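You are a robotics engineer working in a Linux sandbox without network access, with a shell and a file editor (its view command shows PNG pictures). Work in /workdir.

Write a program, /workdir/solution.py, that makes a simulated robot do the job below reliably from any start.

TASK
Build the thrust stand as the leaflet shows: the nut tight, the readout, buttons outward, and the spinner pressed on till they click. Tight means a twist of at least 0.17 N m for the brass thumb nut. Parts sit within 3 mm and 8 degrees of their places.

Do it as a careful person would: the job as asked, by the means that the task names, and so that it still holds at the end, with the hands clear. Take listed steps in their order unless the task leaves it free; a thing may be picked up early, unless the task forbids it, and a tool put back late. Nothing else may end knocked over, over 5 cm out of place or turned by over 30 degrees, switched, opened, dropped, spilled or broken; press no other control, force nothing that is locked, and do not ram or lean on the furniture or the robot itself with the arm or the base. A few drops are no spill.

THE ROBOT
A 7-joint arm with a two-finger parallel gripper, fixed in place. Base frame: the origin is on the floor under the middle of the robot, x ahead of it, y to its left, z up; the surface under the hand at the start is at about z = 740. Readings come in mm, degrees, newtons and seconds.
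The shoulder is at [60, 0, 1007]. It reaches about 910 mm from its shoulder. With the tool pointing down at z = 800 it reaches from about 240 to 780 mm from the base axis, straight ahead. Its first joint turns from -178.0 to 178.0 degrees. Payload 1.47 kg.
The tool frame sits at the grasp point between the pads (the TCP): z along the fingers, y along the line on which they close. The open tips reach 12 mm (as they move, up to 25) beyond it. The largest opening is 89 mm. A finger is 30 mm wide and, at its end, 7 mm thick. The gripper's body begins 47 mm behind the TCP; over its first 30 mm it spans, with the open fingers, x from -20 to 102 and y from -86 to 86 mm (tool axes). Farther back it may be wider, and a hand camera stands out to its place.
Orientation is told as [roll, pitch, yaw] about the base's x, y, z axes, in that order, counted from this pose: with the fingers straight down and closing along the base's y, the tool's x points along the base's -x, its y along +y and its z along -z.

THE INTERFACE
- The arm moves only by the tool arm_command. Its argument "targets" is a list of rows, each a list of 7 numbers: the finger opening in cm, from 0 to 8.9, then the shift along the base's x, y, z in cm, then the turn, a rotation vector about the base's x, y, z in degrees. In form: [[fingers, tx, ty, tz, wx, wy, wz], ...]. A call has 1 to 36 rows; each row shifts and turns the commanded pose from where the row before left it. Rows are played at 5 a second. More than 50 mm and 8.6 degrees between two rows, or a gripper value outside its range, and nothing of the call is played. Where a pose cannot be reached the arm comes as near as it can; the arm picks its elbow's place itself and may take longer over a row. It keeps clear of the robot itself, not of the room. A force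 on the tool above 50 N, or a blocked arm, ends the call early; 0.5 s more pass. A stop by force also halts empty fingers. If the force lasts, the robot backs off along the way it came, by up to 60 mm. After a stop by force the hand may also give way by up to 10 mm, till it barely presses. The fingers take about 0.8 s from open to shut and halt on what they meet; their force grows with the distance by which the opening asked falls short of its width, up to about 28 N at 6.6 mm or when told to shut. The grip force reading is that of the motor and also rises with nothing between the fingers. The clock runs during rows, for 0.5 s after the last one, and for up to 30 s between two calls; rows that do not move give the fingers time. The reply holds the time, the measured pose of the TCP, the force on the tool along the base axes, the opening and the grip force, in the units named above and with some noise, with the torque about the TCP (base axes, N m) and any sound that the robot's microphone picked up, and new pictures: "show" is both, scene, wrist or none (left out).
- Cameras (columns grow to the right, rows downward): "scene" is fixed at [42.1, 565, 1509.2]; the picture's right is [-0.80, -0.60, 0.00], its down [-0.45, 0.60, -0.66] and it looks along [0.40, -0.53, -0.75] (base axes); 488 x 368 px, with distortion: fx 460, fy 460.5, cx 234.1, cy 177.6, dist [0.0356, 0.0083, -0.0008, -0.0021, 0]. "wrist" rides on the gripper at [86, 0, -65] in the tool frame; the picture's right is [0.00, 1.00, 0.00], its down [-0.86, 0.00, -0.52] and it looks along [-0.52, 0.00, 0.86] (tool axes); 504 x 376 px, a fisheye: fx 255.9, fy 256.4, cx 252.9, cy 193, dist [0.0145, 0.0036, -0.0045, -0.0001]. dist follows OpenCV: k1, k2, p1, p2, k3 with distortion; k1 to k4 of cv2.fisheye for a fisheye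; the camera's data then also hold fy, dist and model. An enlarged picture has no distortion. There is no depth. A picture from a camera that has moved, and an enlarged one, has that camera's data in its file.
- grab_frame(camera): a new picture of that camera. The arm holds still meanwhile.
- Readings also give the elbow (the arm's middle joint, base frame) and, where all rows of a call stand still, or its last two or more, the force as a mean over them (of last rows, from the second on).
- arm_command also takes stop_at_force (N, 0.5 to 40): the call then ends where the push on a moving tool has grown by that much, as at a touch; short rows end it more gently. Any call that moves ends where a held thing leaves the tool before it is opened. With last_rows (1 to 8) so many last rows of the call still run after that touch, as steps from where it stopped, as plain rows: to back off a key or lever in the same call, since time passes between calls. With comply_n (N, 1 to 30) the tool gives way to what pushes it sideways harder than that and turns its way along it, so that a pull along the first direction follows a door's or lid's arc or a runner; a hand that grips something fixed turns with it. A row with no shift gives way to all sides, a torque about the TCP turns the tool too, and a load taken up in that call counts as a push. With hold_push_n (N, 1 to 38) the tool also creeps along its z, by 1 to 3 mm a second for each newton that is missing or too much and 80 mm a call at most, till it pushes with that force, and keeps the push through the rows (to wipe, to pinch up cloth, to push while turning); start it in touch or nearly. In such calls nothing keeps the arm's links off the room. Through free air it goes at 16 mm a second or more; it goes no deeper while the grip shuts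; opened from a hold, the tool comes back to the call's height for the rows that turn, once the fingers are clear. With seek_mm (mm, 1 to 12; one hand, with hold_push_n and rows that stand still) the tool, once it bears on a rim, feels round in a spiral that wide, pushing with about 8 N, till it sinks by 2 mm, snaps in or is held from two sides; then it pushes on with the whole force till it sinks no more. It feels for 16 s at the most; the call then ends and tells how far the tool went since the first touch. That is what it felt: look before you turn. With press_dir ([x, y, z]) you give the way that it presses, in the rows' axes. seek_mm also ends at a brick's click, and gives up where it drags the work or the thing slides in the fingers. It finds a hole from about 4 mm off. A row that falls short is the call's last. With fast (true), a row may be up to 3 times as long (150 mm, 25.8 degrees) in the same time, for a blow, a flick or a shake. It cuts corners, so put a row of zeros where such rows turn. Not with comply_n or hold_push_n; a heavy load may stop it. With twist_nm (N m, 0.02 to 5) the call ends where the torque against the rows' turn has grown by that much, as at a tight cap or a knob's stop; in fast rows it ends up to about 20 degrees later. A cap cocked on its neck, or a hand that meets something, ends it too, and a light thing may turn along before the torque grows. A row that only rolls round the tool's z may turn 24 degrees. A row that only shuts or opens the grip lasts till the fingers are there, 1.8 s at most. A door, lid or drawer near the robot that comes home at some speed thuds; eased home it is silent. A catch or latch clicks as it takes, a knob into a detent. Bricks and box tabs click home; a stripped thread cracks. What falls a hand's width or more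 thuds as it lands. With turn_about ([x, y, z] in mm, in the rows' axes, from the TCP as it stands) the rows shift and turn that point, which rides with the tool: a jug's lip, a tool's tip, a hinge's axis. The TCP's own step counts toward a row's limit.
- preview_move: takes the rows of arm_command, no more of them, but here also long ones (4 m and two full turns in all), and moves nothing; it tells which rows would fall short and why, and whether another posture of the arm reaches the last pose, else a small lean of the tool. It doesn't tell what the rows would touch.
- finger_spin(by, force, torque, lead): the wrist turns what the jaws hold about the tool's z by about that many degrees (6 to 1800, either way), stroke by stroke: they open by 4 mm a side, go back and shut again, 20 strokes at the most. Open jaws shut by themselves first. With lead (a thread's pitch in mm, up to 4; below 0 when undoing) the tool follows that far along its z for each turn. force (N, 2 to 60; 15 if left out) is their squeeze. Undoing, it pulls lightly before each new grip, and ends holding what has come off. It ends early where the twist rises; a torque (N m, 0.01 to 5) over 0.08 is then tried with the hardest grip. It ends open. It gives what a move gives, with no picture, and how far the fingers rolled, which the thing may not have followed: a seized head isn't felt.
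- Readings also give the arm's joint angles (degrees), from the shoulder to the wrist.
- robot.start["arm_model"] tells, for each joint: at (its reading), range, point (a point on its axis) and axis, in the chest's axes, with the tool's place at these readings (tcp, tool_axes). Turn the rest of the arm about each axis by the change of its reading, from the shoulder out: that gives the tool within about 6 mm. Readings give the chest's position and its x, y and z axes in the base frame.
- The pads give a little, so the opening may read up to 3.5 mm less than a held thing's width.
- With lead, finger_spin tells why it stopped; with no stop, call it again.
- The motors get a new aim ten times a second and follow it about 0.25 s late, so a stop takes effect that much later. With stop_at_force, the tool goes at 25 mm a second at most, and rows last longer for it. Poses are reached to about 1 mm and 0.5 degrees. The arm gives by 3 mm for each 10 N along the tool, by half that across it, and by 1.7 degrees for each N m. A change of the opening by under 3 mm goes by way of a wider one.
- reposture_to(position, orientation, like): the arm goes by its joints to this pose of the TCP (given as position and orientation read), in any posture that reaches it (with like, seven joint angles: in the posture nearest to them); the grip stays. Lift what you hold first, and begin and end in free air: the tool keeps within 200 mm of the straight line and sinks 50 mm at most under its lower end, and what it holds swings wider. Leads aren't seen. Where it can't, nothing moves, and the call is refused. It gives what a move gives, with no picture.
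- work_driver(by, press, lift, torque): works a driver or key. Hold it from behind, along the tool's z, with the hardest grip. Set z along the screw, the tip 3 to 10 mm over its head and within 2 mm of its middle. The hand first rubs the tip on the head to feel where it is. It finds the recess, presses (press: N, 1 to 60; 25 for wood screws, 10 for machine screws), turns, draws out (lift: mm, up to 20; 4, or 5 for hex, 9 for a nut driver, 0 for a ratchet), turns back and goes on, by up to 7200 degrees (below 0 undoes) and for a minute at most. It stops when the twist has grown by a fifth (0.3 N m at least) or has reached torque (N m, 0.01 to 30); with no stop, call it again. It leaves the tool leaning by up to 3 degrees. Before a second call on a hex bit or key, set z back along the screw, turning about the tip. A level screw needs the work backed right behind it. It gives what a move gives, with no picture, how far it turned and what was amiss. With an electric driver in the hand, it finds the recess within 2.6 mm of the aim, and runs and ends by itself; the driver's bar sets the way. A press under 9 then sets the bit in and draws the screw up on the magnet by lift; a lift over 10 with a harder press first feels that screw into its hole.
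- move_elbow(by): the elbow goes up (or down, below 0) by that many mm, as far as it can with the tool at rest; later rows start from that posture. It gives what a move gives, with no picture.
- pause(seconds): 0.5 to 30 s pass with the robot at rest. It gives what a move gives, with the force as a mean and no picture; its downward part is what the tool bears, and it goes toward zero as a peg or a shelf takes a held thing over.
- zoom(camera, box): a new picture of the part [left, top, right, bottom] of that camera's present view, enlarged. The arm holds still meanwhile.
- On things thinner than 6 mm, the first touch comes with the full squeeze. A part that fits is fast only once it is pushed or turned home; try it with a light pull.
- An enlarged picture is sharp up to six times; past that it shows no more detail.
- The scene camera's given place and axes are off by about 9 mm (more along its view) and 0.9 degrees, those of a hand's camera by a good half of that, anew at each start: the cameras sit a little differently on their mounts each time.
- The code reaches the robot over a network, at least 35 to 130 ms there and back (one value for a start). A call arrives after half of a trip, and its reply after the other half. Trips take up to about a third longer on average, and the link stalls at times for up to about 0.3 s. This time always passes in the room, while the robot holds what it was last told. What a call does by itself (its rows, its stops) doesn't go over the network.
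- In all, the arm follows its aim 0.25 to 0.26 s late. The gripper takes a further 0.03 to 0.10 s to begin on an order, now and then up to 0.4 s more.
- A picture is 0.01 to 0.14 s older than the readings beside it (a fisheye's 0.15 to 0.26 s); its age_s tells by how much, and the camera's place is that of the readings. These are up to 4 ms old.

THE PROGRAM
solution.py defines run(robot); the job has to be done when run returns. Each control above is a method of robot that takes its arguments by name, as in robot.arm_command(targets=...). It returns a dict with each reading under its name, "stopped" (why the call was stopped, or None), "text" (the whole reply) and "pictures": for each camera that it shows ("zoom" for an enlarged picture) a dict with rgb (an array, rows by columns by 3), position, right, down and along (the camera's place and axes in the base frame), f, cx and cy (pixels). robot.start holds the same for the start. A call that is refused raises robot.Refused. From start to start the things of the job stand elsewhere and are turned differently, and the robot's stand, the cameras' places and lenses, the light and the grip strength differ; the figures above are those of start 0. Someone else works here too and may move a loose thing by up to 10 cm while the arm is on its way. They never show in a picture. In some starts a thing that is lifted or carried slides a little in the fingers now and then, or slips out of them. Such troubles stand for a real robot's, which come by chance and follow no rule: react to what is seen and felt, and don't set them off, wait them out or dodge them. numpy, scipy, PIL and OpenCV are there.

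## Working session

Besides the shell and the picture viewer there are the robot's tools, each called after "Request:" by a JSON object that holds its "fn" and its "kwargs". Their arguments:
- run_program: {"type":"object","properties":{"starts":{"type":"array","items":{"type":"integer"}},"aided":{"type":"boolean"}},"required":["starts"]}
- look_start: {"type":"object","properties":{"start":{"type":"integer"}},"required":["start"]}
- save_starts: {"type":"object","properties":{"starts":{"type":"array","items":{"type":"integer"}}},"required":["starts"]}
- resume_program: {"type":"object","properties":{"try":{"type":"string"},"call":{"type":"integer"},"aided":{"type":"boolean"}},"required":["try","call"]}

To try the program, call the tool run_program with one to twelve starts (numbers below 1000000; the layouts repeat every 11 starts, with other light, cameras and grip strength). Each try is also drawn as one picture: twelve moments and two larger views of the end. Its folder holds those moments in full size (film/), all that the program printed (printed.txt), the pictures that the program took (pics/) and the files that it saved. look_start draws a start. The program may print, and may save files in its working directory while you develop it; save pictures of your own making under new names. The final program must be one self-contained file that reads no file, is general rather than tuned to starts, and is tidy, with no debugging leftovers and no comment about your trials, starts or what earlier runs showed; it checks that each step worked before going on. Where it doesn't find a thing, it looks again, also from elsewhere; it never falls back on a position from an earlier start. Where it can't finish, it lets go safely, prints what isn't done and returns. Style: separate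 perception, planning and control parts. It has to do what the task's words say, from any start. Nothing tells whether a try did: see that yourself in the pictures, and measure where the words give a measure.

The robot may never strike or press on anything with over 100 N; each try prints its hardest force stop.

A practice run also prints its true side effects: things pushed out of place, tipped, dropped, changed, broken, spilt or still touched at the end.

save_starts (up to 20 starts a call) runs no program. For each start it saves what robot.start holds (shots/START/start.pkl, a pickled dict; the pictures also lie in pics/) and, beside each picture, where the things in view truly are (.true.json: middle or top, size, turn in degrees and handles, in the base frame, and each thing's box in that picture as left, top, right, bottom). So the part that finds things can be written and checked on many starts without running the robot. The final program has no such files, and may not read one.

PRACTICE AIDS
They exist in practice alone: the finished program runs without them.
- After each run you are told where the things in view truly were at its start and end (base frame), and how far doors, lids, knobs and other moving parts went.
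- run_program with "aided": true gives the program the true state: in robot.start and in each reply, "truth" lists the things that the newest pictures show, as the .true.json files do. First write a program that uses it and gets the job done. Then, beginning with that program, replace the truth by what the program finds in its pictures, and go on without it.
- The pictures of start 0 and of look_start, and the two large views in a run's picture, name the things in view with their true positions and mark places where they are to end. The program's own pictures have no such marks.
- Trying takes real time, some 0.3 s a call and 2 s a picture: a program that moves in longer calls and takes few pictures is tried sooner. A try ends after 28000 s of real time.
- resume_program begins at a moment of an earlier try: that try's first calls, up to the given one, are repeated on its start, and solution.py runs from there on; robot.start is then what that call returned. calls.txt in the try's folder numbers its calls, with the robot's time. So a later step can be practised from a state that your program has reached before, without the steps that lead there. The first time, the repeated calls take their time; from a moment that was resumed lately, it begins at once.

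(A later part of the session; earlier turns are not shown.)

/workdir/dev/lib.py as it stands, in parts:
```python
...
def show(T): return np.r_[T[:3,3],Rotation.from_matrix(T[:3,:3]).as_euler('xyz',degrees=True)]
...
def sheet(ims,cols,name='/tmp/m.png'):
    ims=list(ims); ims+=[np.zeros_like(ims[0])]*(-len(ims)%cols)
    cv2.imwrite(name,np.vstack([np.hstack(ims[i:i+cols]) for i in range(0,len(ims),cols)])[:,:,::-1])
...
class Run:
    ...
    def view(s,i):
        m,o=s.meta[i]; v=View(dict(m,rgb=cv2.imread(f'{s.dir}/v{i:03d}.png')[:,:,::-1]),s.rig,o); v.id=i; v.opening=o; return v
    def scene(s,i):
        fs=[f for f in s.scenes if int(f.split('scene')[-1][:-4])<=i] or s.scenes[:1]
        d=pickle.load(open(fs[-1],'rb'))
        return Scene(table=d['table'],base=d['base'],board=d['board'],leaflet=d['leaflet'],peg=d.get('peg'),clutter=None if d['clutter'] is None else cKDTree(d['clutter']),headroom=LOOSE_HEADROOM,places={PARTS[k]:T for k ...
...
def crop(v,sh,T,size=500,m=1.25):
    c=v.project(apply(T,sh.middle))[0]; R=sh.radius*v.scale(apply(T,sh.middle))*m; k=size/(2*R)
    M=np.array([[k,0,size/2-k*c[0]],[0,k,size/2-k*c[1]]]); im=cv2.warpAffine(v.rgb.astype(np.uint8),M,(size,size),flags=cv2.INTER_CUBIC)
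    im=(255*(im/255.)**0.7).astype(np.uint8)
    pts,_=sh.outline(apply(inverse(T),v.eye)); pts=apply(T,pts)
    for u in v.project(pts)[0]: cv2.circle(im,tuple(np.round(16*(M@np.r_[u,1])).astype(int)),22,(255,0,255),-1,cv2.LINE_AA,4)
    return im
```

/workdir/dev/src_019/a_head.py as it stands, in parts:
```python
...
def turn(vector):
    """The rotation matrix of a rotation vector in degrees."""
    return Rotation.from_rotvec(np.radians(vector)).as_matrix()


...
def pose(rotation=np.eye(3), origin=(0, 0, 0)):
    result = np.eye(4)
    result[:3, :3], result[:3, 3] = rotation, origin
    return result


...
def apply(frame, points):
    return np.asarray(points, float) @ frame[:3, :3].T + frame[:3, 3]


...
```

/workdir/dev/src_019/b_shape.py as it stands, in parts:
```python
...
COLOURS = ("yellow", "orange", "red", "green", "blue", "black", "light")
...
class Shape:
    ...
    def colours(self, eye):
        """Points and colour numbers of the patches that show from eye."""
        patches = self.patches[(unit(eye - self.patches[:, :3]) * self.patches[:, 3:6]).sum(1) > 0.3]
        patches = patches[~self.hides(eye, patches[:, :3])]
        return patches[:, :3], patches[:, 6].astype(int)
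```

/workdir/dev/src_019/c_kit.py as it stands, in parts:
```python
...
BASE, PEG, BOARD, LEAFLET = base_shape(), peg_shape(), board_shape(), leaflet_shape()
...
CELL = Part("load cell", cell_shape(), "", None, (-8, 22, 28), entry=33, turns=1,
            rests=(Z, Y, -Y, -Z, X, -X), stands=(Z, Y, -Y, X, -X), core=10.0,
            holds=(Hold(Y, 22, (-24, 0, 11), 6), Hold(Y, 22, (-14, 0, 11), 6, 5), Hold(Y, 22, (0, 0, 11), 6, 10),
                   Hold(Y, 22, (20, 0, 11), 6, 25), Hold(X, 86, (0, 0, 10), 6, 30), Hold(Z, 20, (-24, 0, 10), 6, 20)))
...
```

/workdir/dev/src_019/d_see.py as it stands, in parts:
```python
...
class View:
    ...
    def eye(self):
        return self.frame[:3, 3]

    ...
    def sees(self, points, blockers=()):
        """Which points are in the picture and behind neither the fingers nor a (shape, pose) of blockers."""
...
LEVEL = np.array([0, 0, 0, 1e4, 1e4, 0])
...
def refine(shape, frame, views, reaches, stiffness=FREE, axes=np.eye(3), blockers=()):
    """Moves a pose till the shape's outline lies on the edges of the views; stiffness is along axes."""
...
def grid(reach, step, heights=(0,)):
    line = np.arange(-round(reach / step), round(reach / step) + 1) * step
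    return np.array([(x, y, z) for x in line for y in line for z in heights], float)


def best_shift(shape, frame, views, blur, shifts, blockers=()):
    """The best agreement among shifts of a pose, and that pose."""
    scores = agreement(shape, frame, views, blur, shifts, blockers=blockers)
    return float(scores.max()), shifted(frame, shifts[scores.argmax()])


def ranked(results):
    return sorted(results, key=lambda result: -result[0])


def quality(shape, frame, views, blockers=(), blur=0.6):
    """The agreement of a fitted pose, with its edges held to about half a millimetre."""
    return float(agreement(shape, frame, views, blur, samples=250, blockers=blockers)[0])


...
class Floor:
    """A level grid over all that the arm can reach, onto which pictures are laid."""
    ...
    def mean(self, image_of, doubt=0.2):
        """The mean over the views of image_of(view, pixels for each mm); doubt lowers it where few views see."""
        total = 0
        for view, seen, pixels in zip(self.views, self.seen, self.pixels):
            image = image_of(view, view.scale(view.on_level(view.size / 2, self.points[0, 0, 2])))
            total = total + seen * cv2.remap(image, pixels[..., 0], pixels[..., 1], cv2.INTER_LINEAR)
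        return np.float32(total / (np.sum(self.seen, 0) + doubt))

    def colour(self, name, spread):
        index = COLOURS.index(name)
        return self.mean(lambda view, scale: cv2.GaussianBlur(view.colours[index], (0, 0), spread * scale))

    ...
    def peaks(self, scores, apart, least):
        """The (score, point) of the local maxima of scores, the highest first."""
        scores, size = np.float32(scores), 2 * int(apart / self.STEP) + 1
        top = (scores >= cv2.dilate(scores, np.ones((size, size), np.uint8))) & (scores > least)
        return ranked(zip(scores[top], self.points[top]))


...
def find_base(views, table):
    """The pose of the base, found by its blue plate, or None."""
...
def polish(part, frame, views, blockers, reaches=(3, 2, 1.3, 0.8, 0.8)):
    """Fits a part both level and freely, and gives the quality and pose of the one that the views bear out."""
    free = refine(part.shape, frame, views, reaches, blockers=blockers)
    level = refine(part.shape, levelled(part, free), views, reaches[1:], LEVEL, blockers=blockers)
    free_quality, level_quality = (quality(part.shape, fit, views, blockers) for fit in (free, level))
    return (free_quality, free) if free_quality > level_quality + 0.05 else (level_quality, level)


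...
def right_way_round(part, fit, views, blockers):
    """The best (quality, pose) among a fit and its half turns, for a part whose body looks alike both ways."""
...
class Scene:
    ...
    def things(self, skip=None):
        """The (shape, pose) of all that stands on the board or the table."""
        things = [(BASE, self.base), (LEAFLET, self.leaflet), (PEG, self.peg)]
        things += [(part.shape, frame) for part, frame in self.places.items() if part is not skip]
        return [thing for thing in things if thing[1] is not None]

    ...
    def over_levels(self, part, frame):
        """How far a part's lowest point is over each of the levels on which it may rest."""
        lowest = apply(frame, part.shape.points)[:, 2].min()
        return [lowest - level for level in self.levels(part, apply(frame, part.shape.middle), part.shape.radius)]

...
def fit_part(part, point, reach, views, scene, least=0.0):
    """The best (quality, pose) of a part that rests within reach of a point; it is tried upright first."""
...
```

```bash
cd /workdir; cut -c1-220 runs/019_start9/log.txt | head -150
```

```text
[   0     0 #0] overlook 1
[   4     3 #2] twisted [  85.8   50.1 -123.1  107.2   41.1  102.1  140.6]
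[   8     7 #3] REPOSTURE [ -0.9 -14.7  -0.3 110.3   0.   84.6   0.2]
[  16    10 #6] overlook 10
[ 113    64 #46]  flat 0.09 [1050.6   95.   755.4    0.     0.   -96.9]
[ 187   107 #70] calib [797.9 -58.3 769.5   0.    0.  -96.9] [ 15.   -1.9 -10.5  -0.1  -5.7   7. ] [0.06 0.15 0.04 0.07 0.04 0.07] [50, 54, 58, 62, 66, 70]
[ 187   107 #70] TROUBLE the base does not look as it should survey build
[ 191   111 #71] overlook 1
[ 203   117 #76] overlook 10
[ 284   165 #116]  flat 0.28 [729.9  77.3 763.   -0.   -0.  -92.9]
[ 340   200 #140] calib [ 527.5   92.3  767.5   -0.     0.  -101.1] [-32.2  10.3  -4.9   4.9   1.1  12.3] [0.35 0.05 0.07 0.07 0.07 0.01] [120, 124, 128, 132, 136, 140]
[ 340   200 #140] TROUBLE the base does not look as it should survey build
[ 343   204 #141] overlook 1
[ 355   210 #146] overlook 10
[ 434   259 #187]  flat 0.25 [764.8  56.7 750.3  -0.    0.  -93.2]
[ 487   294 #211] calib [539.1  72.9 760.9  -0.    0.  -83. ] [-17.5 -13.6 -16.8  -1.4   1.7  -3.6] [0.07 0.04 0.01 0.12 0.05 0.61] [191, 195, 199, 203, 207, 211]
[ 487   294 #211] TROUBLE the base does not look as it should survey build
[ 491   298 #212] overlook 1
[ 501   304 #217] overlook 10
[ 583   353 #257]  flat 0.38 [766.   88.1 758.5   0.    0.  -86.3]
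[ 630   388 #281] calib [544.5  90.1 748.2  -0.    0.  -86.8] [-3.7 -2.7  1.2 -0.3  0.2 -0.4] [0.64 0.7  0.54 0.63 0.59 0.58] [261, 265, 269, 273, 277, 281]
[ 633   388 #281]  flat 0.78 [574.6  92.5 748.2  -0.   -0.  -87. ]
[ 639   388 #281]  sight propeller 0.47 [644.2 -83.3 753.    0.    0.  108.3] 217
[ 641   388 #281]  sight motor post 0.36 [512.6 337.2 749.7   0.    0.   54. ] 217
[ 654   388 #281]  sight readout 0.36 [459.9 306.8 752.7  -0.   -0.   87.9] 217
[ 657   388 #281]  sight motor 0.42 [552.8 -72.8 747.9   0.    0.   20.5] 217
[ 658   388 #281]  sight thumb nut 0.47 [441.5 196.1 749.7  -0.   -0.    0.2] 217
[ 686   388 #281]  sight load cell 0.36 [ 583.3  385.1  740.2   -0.     0.  -168.6] 217
[ 694   388 #281]  sight spinner 0.32 [566.6 121.6 762.1  35.   14.6  11.9] 217
[ 738   429 #289] inspect readout [460.6 306.6 748.2  -0.    0.   87.9] [0.81 0.68] [285, 289] 
[ 760   444 #299] inspect motor post [513.8 337.5 748.2   0.    0.   54.6] [0.58 0.7 ] [294, 299] 
[ 761   444 #299] move readout FIT 60 78.0 tilt 0 0 at [ 0.  0. 26.]
[ 774   453 #303]  confirm True [460.6 306.7 748.2  -0.   -0.   87.9] [0.8  0.68 0.64]
[ 778   457 #304]    feel False err [ 0.48  0.4  -0.84] F [-0.4, 0.8, -0.1] w 78.1 
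[ 781   458 #305]    shut 60.1 26.8 [-0.1, -1.2, -0.5] [   6.   28.   32.  120.  -24.   38. -124.]
[ 806   470 #310]  base [545.   90.6 748.2  -0.   -0.  -86.6] [0.51 0.52] 0.45
[ 809   470 #311]  held  311 0.66 0.53 shift [-0.1  -0.13 -0.6 ] turn [-0.    0.22 -0.07]
[ 814   472 #312]    start off [0.96 0.14 9.21] [  3.  14.  11. 130.  -4.  37.  13.]
[ 818   474 #313]    feel True  F [-0.8, -0.2, 0.5] w 60.1 off [0.76 0.24 4.11]
[ 827   477 #315]    push (9.0, 7)  F [0.6, 1.9, 1.3] w 60.1 off [0.26 0.08 0.51]
[ 835   480 #316]    note  snap [3.0, 15.8, 10.4, 129.9, -4.9, 34.6, 14.0] 60.1 [510.1, 108.2, 790.7]
[ 840   481 #317]    push (27.0, 10)  F [1.1, 1.2, 5.3] w 60.1 off [ 0.07  0.27 -4.99]
[ 865   496 #327] inspect readout [509.6 108.7 766.5   0.    0.  -86.5] [0.79 0.79] [323, 327] [0.36 0.89 0.   0.11]
[ 865   496 #327] ACCEPT readout
[ 888   510 #336] inspect load cell FAILED [ 583.3  385.1  740.2   -0.     0.  -168.6] 0.4 [331, 336]
[ 888   510 #336] overlook 4
[ 942   534 #353]  sight load cell 0.54 [ 583.   386.4  741.8   -0.     0.  -168.5] 341
[ 975   562 #361] inspect load cell [ 582.7  386.5  740.2    0.    -0.  -168.6] [0.74 0.53] [357, 361] 
[ 979   562 #361] move load cell FIT 22 35.0 tilt 0 0 at [20.  0. 30.]
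[ 992   572 #365]  confirm True [ 582.7  386.6  740.2    0.    -0.  -168.6] [0.74 0.54 0.7 ]
[ 996   576 #366]    feel False err [-0.23 -0.26 -0.07] F [0.5, 1.0, 0.0] w 35.2 
[ 998   578 #367]    shut 22.0 26.7 [-0.8, 0.0, 0.7] [42. 45. -6. 85.  5. 50. 22.]
[1001   580 #368]    note stopped in row 9: the held thing left the tool; the commanded pose is now the measured one None [41.7, 40.7, -5.9, 84.5, 4.7, 55.0, 22.9] 0.0 [563.1, 381.8, 815.4]
[1001   580 #368] TROUBLE stopped in row 9: the held thing left the tool; the commanded pose is now the measured one pick bring
[1005   584 #370] overlook 4
[1053   602 #387]  sight load cell 0.52 [ 582.8  386.9  741.1   -0.    -0.  -167.7] 375
[1087   631 #395] inspect load cell [ 583.3  387.2  740.2    0.     0.  -167.7] [0.7  0.47] [391, 395] 
[1090   631 #395] move load cell FIT 22 40.0 tilt 0 0 at [-34.   0.  31.]
[1106   644 #399]  confirm False [ 583.3  387.2  740.2    0.     0.  -167.7] 0.06
[1106   644 #399] TROUBLE it is no longer where it was bring advance
[1165   673 #412] inspect load cell FAILED [ 583.3  387.2  740.2    0.     0.  -167.7] 0.09 [404, 408, 412]
[1165   673 #412] overlook 4
[1233   703 #429]  sight load cell 0.51 [ 658.4  396.3  742.1   -0.     0.  -168.1] 417
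[1274   737 #437] inspect load cell [ 658.8  395.9  740.2    0.    -0.  -168.2] [0.57 0.76] [433, 437] 
[1275   737 #437] move load cell FIT 22 40.0 tilt 0 0 at [20.  0. 30.]
[1286   745 #441]  confirm True [ 658.8  395.8  740.2    0.     0.  -168.2] [0.58 0.76 0.68]
[1290   749 #442]    feel False err [-0.51  0.58 -0.18] F [-0.1, -0.6, 0.0] w 39.4 
[1292   750 #443]    shut 22.0 26.6 [0.4, 0.0, 1.1] [38. 62. -8. 55.  8. 64. 19.]
[1309   759 #448]  base [544.1  90.  748.2  -0.   -0.  -86.6] [-0.9  -0.68] 0.36
[1312   759 #449]  held  449 0.23 0.18 shift [ 0.   -0.35 -0.17] turn [-0.01 -0.02 -0.64]
[1312   759 #449]  held ANY 449 0.22 0.18 shift [-22.02  -0.04 -25.15] turn [-0.   27.4  -0.03]
[1312   759 #449] TROUBLE it has slid too far in the fingers bring advance
[1312   759 #449] PUT_ASIDE
[1328   767 #454]  held  454 0.61 0.49 shift [ 0.02 -0.33 -0.25] turn [-0.1   0.07 -0.58]
[1336   772 #456]    feel True  F [-0.2, 0.6, 0.5] w 22.0 
[1359   788 #467] inspect load cell [ 624.7  295.8  748.2   -0.     0.  -151.7] [0.69 0.61] [463, 467] 
[1363   788 #467] move load cell FIT 22 40.0 tilt 0 0 at [20.  0. 30.]
[1377   800 #471]  confirm True [ 624.6  295.8  748.2   -0.     0.  -151.7] [0.7  0.6  0.68]
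[1381   804 #472]    feel False err [-0.22  0.47 -1.18] F [0.8, 0.1, -0.6] w 39.9 
[1384   805 #473]    shut 22.1 26.9 [-0.1, 0.3, -0.4] [29. 41. -2. 90.  2. 48. -2.]
[1403   814 #479]  base [544.2  90.  748.2  -0.   -0.  -86.6] [0.06 0.08] 0.39
[1406   814 #480]  held  480 0.23 0.18 shift [-0.08 -0.35 -0.32] turn [-0.03 -0.05 -0.69]
[1406   814 #480]  held ANY 480 0.11 0.18 shift [-3.82  0.05  2.9 ] turn [ 0.29 24.55  0.32]
[1406   814 #480] TROUBLE it has slid too far in the fingers bring advance
[1406   814 #480] PUT_ASIDE
[1422   823 #485]  held  485 0.59 0.47 shift [-0.06 -0.33 -0.41] turn [-0.12 -0.01 -0.62]
[1430   828 #487]    feel True  F [-0.1, -0.1, 0.9] w 22.1 
[1452   844 #498] inspect load cell [ 624.4  294.9  748.2   -0.     0.  -151.6] [0.7 0.6] [494, 498] 
[1456   844 #498] move load cell FIT 22 40.0 tilt 0 0 at [20.  0. 30.]
[1471   856 #502]  confirm True [ 624.3  294.9  748.2   -0.     0.  -151.7] [0.7  0.61 0.66]
[1475   860 #503]    feel False err [0.27 0.26 0.32] F [0.1, -0.2, -0.1] w 40.1 
[1478   861 #504]    shut 22.0 26.6 [-0.2, -1.0, 0.8] [29. 41. -2. 90.  2. 49. -2.]
[1481   863 #505]    note stopped in row 8: the held thing left the tool; the commanded pose is now the measured one None [29.0, 37.2, -2.0, 88.7, 1.6, 54.2, -1.7] 0.2 [607.9, 284.5, 823.9]
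[1481   863 #505] TROUBLE stopped in row 8: the held thing left the tool; the commanded pose is now the measured one pick bring
[1484   867 #507] overlook 4
[1520   885 #524]  sight load cell 0.57 [ 623.3  294.3  764.7  170.2    0.9 -150.9] 512
[1543   903 #532] inspect load cell [ 623.1  294.7  748.2   -0.    -0.  -151. ] [0.7  0.59] [528, 532] 
[1548   903 #532] move load cell FIT 86 89.0 tilt 0 0 at [ 0.  0. 17.]
[1559   914 #536]  confirm True [ 623.2  294.7  748.2   -0.    -0.  -151. ] [0.69 0.6  0.61]
[1563   918 #537]    feel False err [-0.24 -0.19  0.44] F [0.3, 0.4, 0.5] w 88.1 
[1566   920 #538]    shut 85.7 26.8 [1.0, 0.9, 0.6] [ 39.  47. -15.  84.  14.  51.  80.]
[1583   929 #544]  base [544.4  90.2 748.2  -0.   -0.  -86.8] [0.17 0.14] 0.56
[1585   929 #545]  held  545 0.65 0.55 shift [ 0.05 -0.16 -0.53] turn [-0.2  -0.18 -0.18]
[1588   931 #546]    start off [ 0.32 -0.14 38.59] [ 27.  20. -16. 116.   8.  45.   2.]
[1598   936 #547]    feel True  F [-0.7, 0.7, 1.0] w 85.7 off [ 0.45  0.26 -0.51]
[1621   950 #557] inspect load cell [566.3  99.4 775.8  -0.    0.  -86.4] [0.68 0.66] [553, 557] [ 0.41 -0.36  0.    0.38]
[1621   950 #557] ACCEPT load cell
[1636   961 #565] inspect thumb nut [440.9 196.4 748.2  -0.   -0.    0.3] [0.69 0.67] [561, 565] 
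[1637   961 #565] move thumb nut FIT 24 42.0 tilt 0 0 at [ 0.  0. 29.]
[1648   971 #569]  confirm True [440.9 196.5 748.2   0.   -0.    0.6] [0.67 0.68 0.61]
[1652   975 #570]    feel False err [-1.56 -0.79 -0.24] F [0.4, 0.1, 0.5] w 41.8 
[1655   976 #571]    shut 22.2 26.6 [1.4, -0.4, -0.6] [ 38.  12. -10. 138.   4.  30. 144.]
[1674   986 #576]  base [545.   90.1 748.2  -0.   -0.  -86.8] [ 0.59 -0.07] 0.54
[1676   986 #577]  held  577 0.53 0.14 shift [-0.03 -0.03  1.49] turn [-0.01 -0.01 -0.  ]
[1679   988 #578]    start off [-0.65 -0.24 12.  ] [ 17.  18.  -3. 115.   1.  47.  11.]
[1684   990 #579]    feel True  F [0.3, -0.1, 0.1] w 22.2 off [-0.21  0.15  0.21]
[1704  1004 #589] inspect thumb nut [564.5 131.4 802.1  -0.    0.   -0.5] [0.64 0.68] [585, 589] [0.22 5.97 0.   0.  ]
[1710  1012 #593]    feel False err [-0.09 -0.15 -0.12] F [0.6, 0.5, -0.3] w 35.8 
[1847  1074 #594]    spin False  F [0.2, 0.3, -0.3] w 34.3 
[2020  1150 #595]    note the twist at the wrist rose to the torque asked for None [29.6, 21.2, -16.4, 115.2, 9.8, 44.9, 77.2] 34.3 [565.1, 130.1, 825.7]
[2020  1150 #595]    spin True  F [-0.8, 0.0, -0.5] w 34.3 
[2038  1164 #605] inspect thumb nut [564.5 131.2 795.9  -0.    0.   -0.2] [0.58 0.66] [601, 605] [ 0.21 -0.22  0.    0.  ]
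[2038  1164 #605] ACCEPT thumb nut
[2052  1175 #613] inspect load cell [566.3  99.7 776.    0.    0.  -86.4] [0.66 0.61] [609, 613] [ 0.43 -0.18  0.    0.41]
[2066  1186 #621] inspect motor post [514.2 337.  748.2   0.   -0.   53.6] [0.68 0.71] [617, 621] 
[2066  1186 #621] move motor post FIT 22 40.0 tilt 0 0 at [ 0.  0. 60.]
[2075  1193 #625]  confirm True [514.2 337.1 748.2   0.   -0.   53.4] [0.68 0.71 0.66]
[2078  1197 #626]    feel False err [-0.22  0.06 -0.39] F [0.1, 0.8, -0.6] w 40.2 
[2080  1198 #627]    shut 21.9 26.8 [0.1, 1.3, 0.7] [ 17.  31.  22. 104. -16.  47. -97.]
[2084  1201 #628]    note stopped in row 9: the held thing left the tool; the commanded pose is now the measured one None [15.8, 27.2, 23.9, 102.6, -13.4, 53.0, -98.2] 0.0 [514.5, 336.8, 853.1]
[2084  1201 #628] TROUBLE stopped in row 9: the held thing left the tool; the commanded pose is now the measured one pick bring
[2087  1205 #630] overlook 4
[2117  1223 #647]  sight spinner 0.31 [ 527.4   70.6  795.4 -141.   -72.2  138.5] 635
[2121  1223 #647]  sight motor post 0.53 [540.5 351.9 749.  -82.7 -90.  -13.2] 635
[2142  1241 #655] inspect motor post [540.9 352.2 751.1 176.6 -90.   87.5] [0.69 0.67] [651, 655] 
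[2143  1241 #655] move motor post DOWN [ 503.4  309.1  748.2    0.     0.  -175.1] 22 40.0 tilt 23 68 at [19.  0. 25.]
[2151  1251 #659]  confirm True [540.8 352.3 751.1  89.5 -90.  174.7] [0.69 0.67 0.67]
[2154  1255 #660]    feel False err [ 0.09 -0.82  0.7 ] F [0.2, -0.9, -0.8] w 39.7 
[2156  1256 #661]    shut 21.8 26.8 [0.2, -0.1, 1.1] [ 40.  56.   6.  63. -20.  79. -33.]
[2173  1266 #666]  held  666 0.61 0.58 shift [-0.1  -0.19  0.05] turn [ 0.03 -0.19 -0.21]
[2181  1271 #668]    feel True  F [-1.2, -0.2, 0.8] w 21.8 
[2199  1287 #678] inspect motor post [ 503.1  308.8  748.2    0.    -0.  -174. ] [0.66 0.71] [674, 678] 
[2199  1287 #678] move motor post FIT 22 40.0 tilt 0 0 at [ 0.  0. 60.]
[2208  1296 #682]  confirm True [ 503.1  308.7  748.2    0.    -0.  -174. ] [0.66 0.71 0.69]
[2211  1300 #683]    feel False err [-0.95 -0.87  0.72] F [-0.2, -0.2, 0.3] w 40.0 
[2214  1302 #684]    shut 22.1 27.0 [0.0, -0.1, 0.2] [ 60.  28. -28. 111.  18.  45. 107.]
[2231  1311 #690]  base [544.1  90.1 748.2  -0.   -0.  -86.7] [-0.86  0.01] 0.55
[2232  1311 #691]  held  691 0.52 0.49 shift [-0.03 -0.18 -0.06] turn [ 0.44  0.04 -0.13]
[2235  1313 #692]    start off [-0.33 -0.68 16.29] [ 40.  17. -34. 115.  13.  52.  -5.]
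[2240  1316 #693]    feel True  F [-0.5, 0.3, 0.0] w 22.1 off [-0.33 -0.58  0.39]
```

View /workdir/runs/019_start9/film.png

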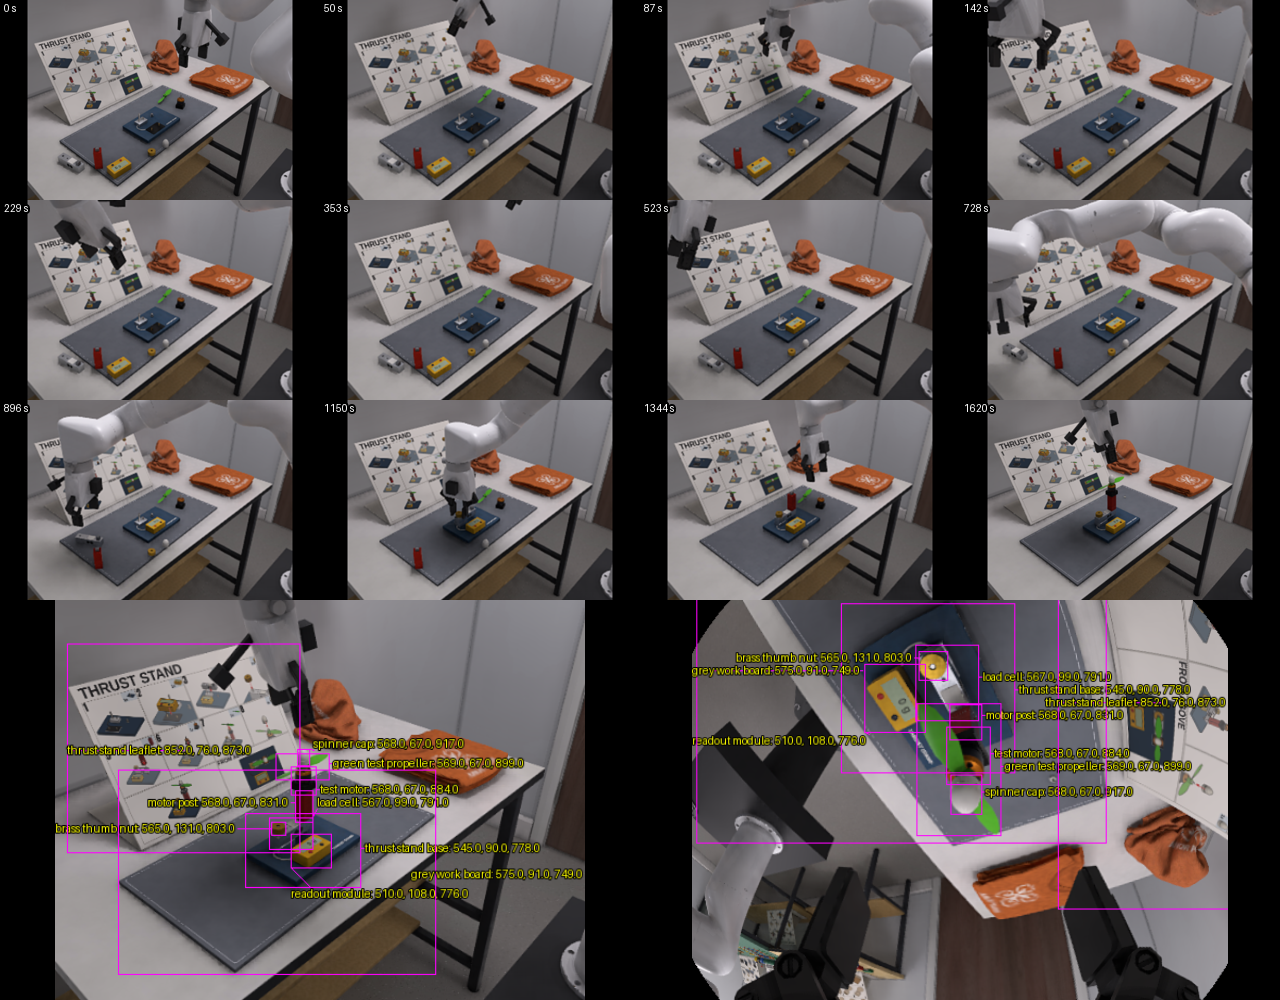

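```bash
cd /workdir; cut -c1-200 runs/019_start9/log.txt | sed -n '151,$p' | grep -v "feel\|shut\|held\| base \|start off\|push"; cat > /tmp/t1.py <<'E'
exec(open('/workdir/dev/lib.py').read())
R=Run('019_start9')
ids=[6,76,146,217,331,336,449,480]
sheet([cv2.resize(R.view(i).rgb.astype(np.uint8),(400,400),interpolation=cv2.INTER_AREA) for i in ids],4)
E
OMP_NUM_THREADS=1 python3 /tmp/t1.py
```

```text
[2258  1330 #703] inspect motor post [568.2  67.7 796.1  -0.    0.  -86.3] [0.7  0.71] [699, 703] [0.13 0.13 0.   0.07]
[2258  1330 #703] ACCEPT motor post
[2273  1341 #711] inspect motor [551.3 -73.5 748.2  -0.   -0.   21.9] [0.54 0.65] [707, 711] 
[2290  1353 #719] inspect propeller [642.7 -85.6 751.7   0.    0.  108.2] [0.62 0.66] [715, 719] 
[2291  1353 #719] move motor FIT 30 48.0 tilt 0 0 at [ 0.  0. 28.]
[2299  1360 #723]  confirm True [551.2 -73.6 748.2  -0.   -0.   22.2] [0.54 0.65 0.59]
[2353  1394 #743] inspect motor [568.4  67.9 855.8   0.    0.  -85.4] [0.66 0.58] [739, 743] [ 0.24 -0.29  0.    0.91]
[2353  1394 #743] ACCEPT motor
[2369  1406 #751] inspect propeller [642.8 -85.4 751.7  -0.    0.  108.2] [0.69 0.59] [747, 751] 
[2369  1406 #751] move propeller FIT 14.8 32.8 tilt 0 0 at [ 0.  0. 27.]
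[2378  1413 #755]  confirm True [642.9 -85.4 751.7   0.    0.  108.2] [0.68 0.6  0.69]
[2432  1447 #776] inspect propeller [568.7  67.9 893.9   0.    0.   92.8] [0.64 0.54] [772, 776] [0.27 0.39 0.   0.71]
[2432  1447 #776] ACCEPT propeller
[2470  1475 #789] inspect spinner [515.3  88.8 763.4  -0.   -0.   -0.2] [0.37 0.   0.08] [780, 784, 789] 
[2485  1475 #789] move NONE
[2485  1475 #789] RAKE spinner
[2488  1475 #789] TROUBLE there is no way to take it g bring
[2513  1506 #798] inspect propeller [568.7  67.7 893.7   0.   -0.   92.7] [0.6  0.63] [794, 798] [0.37 0.19 0.   0.78]
[2514  1506 #798] inspect spinner FAILED [515.3  88.8 763.4  -0.   -0.   -0.2] 0.63 []
[2514  1506 #798] overlook 4
[2528  1518 #807]  sight spinner 0.57 [436.4 136.3 747.9   0.   -0.    0.1] 803
[2544  1529 #815] inspect spinner [437.4 137.3 748.2  -0.   -0.    0.8] [0.6  0.56] [811, 815] 
[2544  1529 #815] move spinner FIT 20 38.0 tilt 0 0 at [ 0.  0. 27.]
[2558  1541 #819]  confirm True [437.3 137.3 748.2  -0.   -0.    1.1] [0.6  0.56 0.45]
[2616  1575 #839] inspect spinner [568.5  67.7 905.1  -0.    0.  -87.1] [0.49 0.64] [835, 839] [0.19 1.1  0.   0.  ]
[2616  1575 #839] PRESS_HOME spinner
[2640  1592 #845]    note  snap [3.5, 8.6, 4.3, 109.4, -0.7, 60.0, -85.4] 0.1 [574.0, 68.6, 953.0]
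[2663  1607 #855] inspect spinner [568.2  67.6 904.6   0.   -0.  -87. ] [0.65 0.58] [851, 855] [0.31 0.57 0.   0.  ]
[2663  1607 #855] ACCEPT spinner
[2679  1618 #863] inspect propeller [568.   66.1 892.5   0.   -0.   92.7] [0.56 0.51] [859, 863] [ 1.85 -0.99  0.    0.61]
```

View /tmp/m.png

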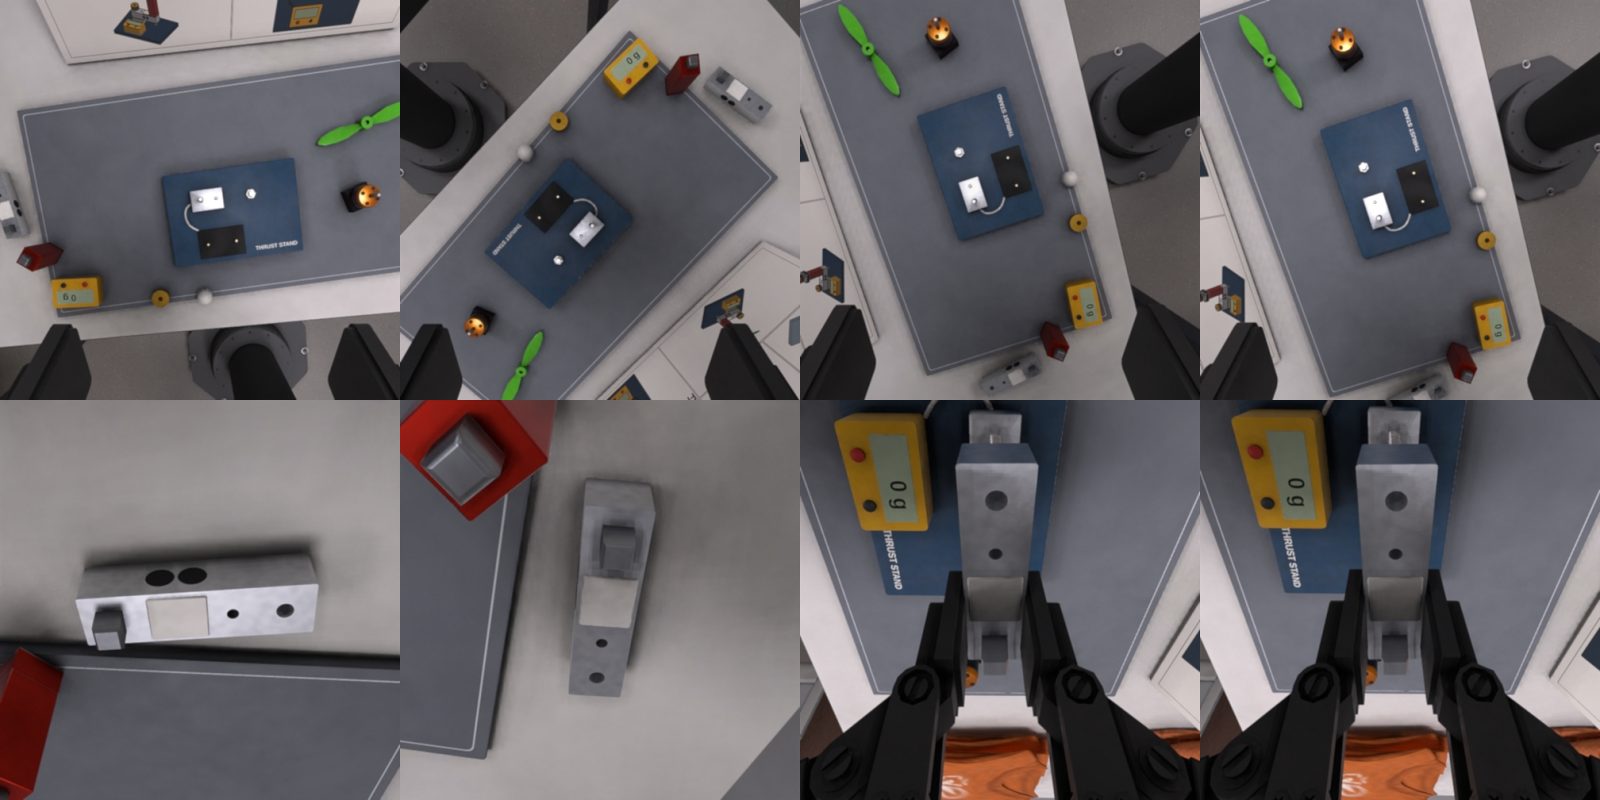

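```bash
cd /workdir; cat > /tmp/t1.py <<'E'
exec(open('/workdir/dev/lib.py').read())
cv2.setNumThreads(1)
R=Run('019_start9'); good=R.rig.correction.copy(); R.rig.correction=np.eye(4)
v=R.view(6); floor=Floor([v],763)
for s,spot in floor.peaks(floor.colour("blue",45),100,0.05):
    near=[v]
    starts = [pose(turn(Z * yaw), (spot[0], spot[1], 748)) for yaw in range(0, 360, 6)]
    sc,frame = ranked(best_shift(BASE, start, near, 4, grid(36, 4)) for start in starts)[0]
    f2 = refine(BASE, frame, near, (9, 7, 5, 4), LEVEL)
    print(s,spot,sc,show(frame),quality(BASE,f2,near,blur=3),show(f2), v.sees(apply(f2,BASE.points)).mean())
print(show(find_base([v],740)))
b=v.rgb[200:300,210:370].reshape(-1,3); print(np.median(b,0), cv2.cvtColor(np.median(b,0).astype(np.float32)[None,None]/255,cv2.COLOR_RGB2HSV))
im=(v.colours[COLOURS.index('blue')]*255).astype(np.uint8)
R.rig.correction=good
sc=R.scene(335); vs=[R.view(331),R.view(336)]
T=pose(turn(Z*-168.6),(583.3,385.1,740.2)); bl=sc.things(CELL)
fit=polish(CELL,T,vs,bl); print('polish',fit[0],show(fit[1]))
f2=fit_part(CELL,apply(T,CELL.shape.middle),14,vs,sc); print('fit',f2[0],show(f2[1]))
for f in (fit,f2):
    r=right_way_round(CELL,f,vs,bl); print('rwr',r[0],show(r[1]),sc.over_levels(CELL,r[1]))
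print([quality(CELL.shape,fit[1],[v],bl) for v in vs])
sheet([np.dstack([im]*3)[:500,:500]]+[crop(v,CELL.shape,fit[1]) for v in vs],3)
E
OMP_NUM_THREADS=1 python3 /tmp/t1.py
```

```text
0.48146465 [555.  65. 763.] 0.34907190524153975 [547.  89. 748.   0.   0. -84.] 0.3573465140378452 [544.05  86.65 749.21   0.     0.   -87.5 ] 1.0
0.15631433 [785. -45. 763.] 0.268842540805648 [809. -65. 748.   0.   0. -90.] 0.40199303000924513 [800.99 -58.88 764.75   0.    -0.   -89.13] 0.19545454545454546
0.06743927 [800. 160. 763.] 0.18060904783980125 [812. 160. 748.   0.   0. -84.] 0.18675382022740572 [805.05 159.29 756.18   0.    -0.   -85.41] 0.30757575757575756
[800.99 -58.88 764.75   0.    -0.   -89.13]
[59. 74. 94.] [[[214.29   0.37   0.37]]]
polish 0.7288969660207504 [ 582.51  386.83  740.53    0.     -0.   -168.54]
fit 0.7289403827813818 [ 582.51  386.83  740.53    0.     -0.   -168.54]
rwr 0.7383027687877185 [ 582.52  386.83  760.57 -180.     -0.   -168.51] [np.float64(-17.785550569756992), np.float64(-9.785875228320833)]
rwr 0.7382891866025596 [ 582.52  386.83  760.57 -180.     -0.   -168.51] [np.float64(-17.784631333736115), np.float64(-9.784955992299956)]
[0.687708186935075, 0.6744391665251359]
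```

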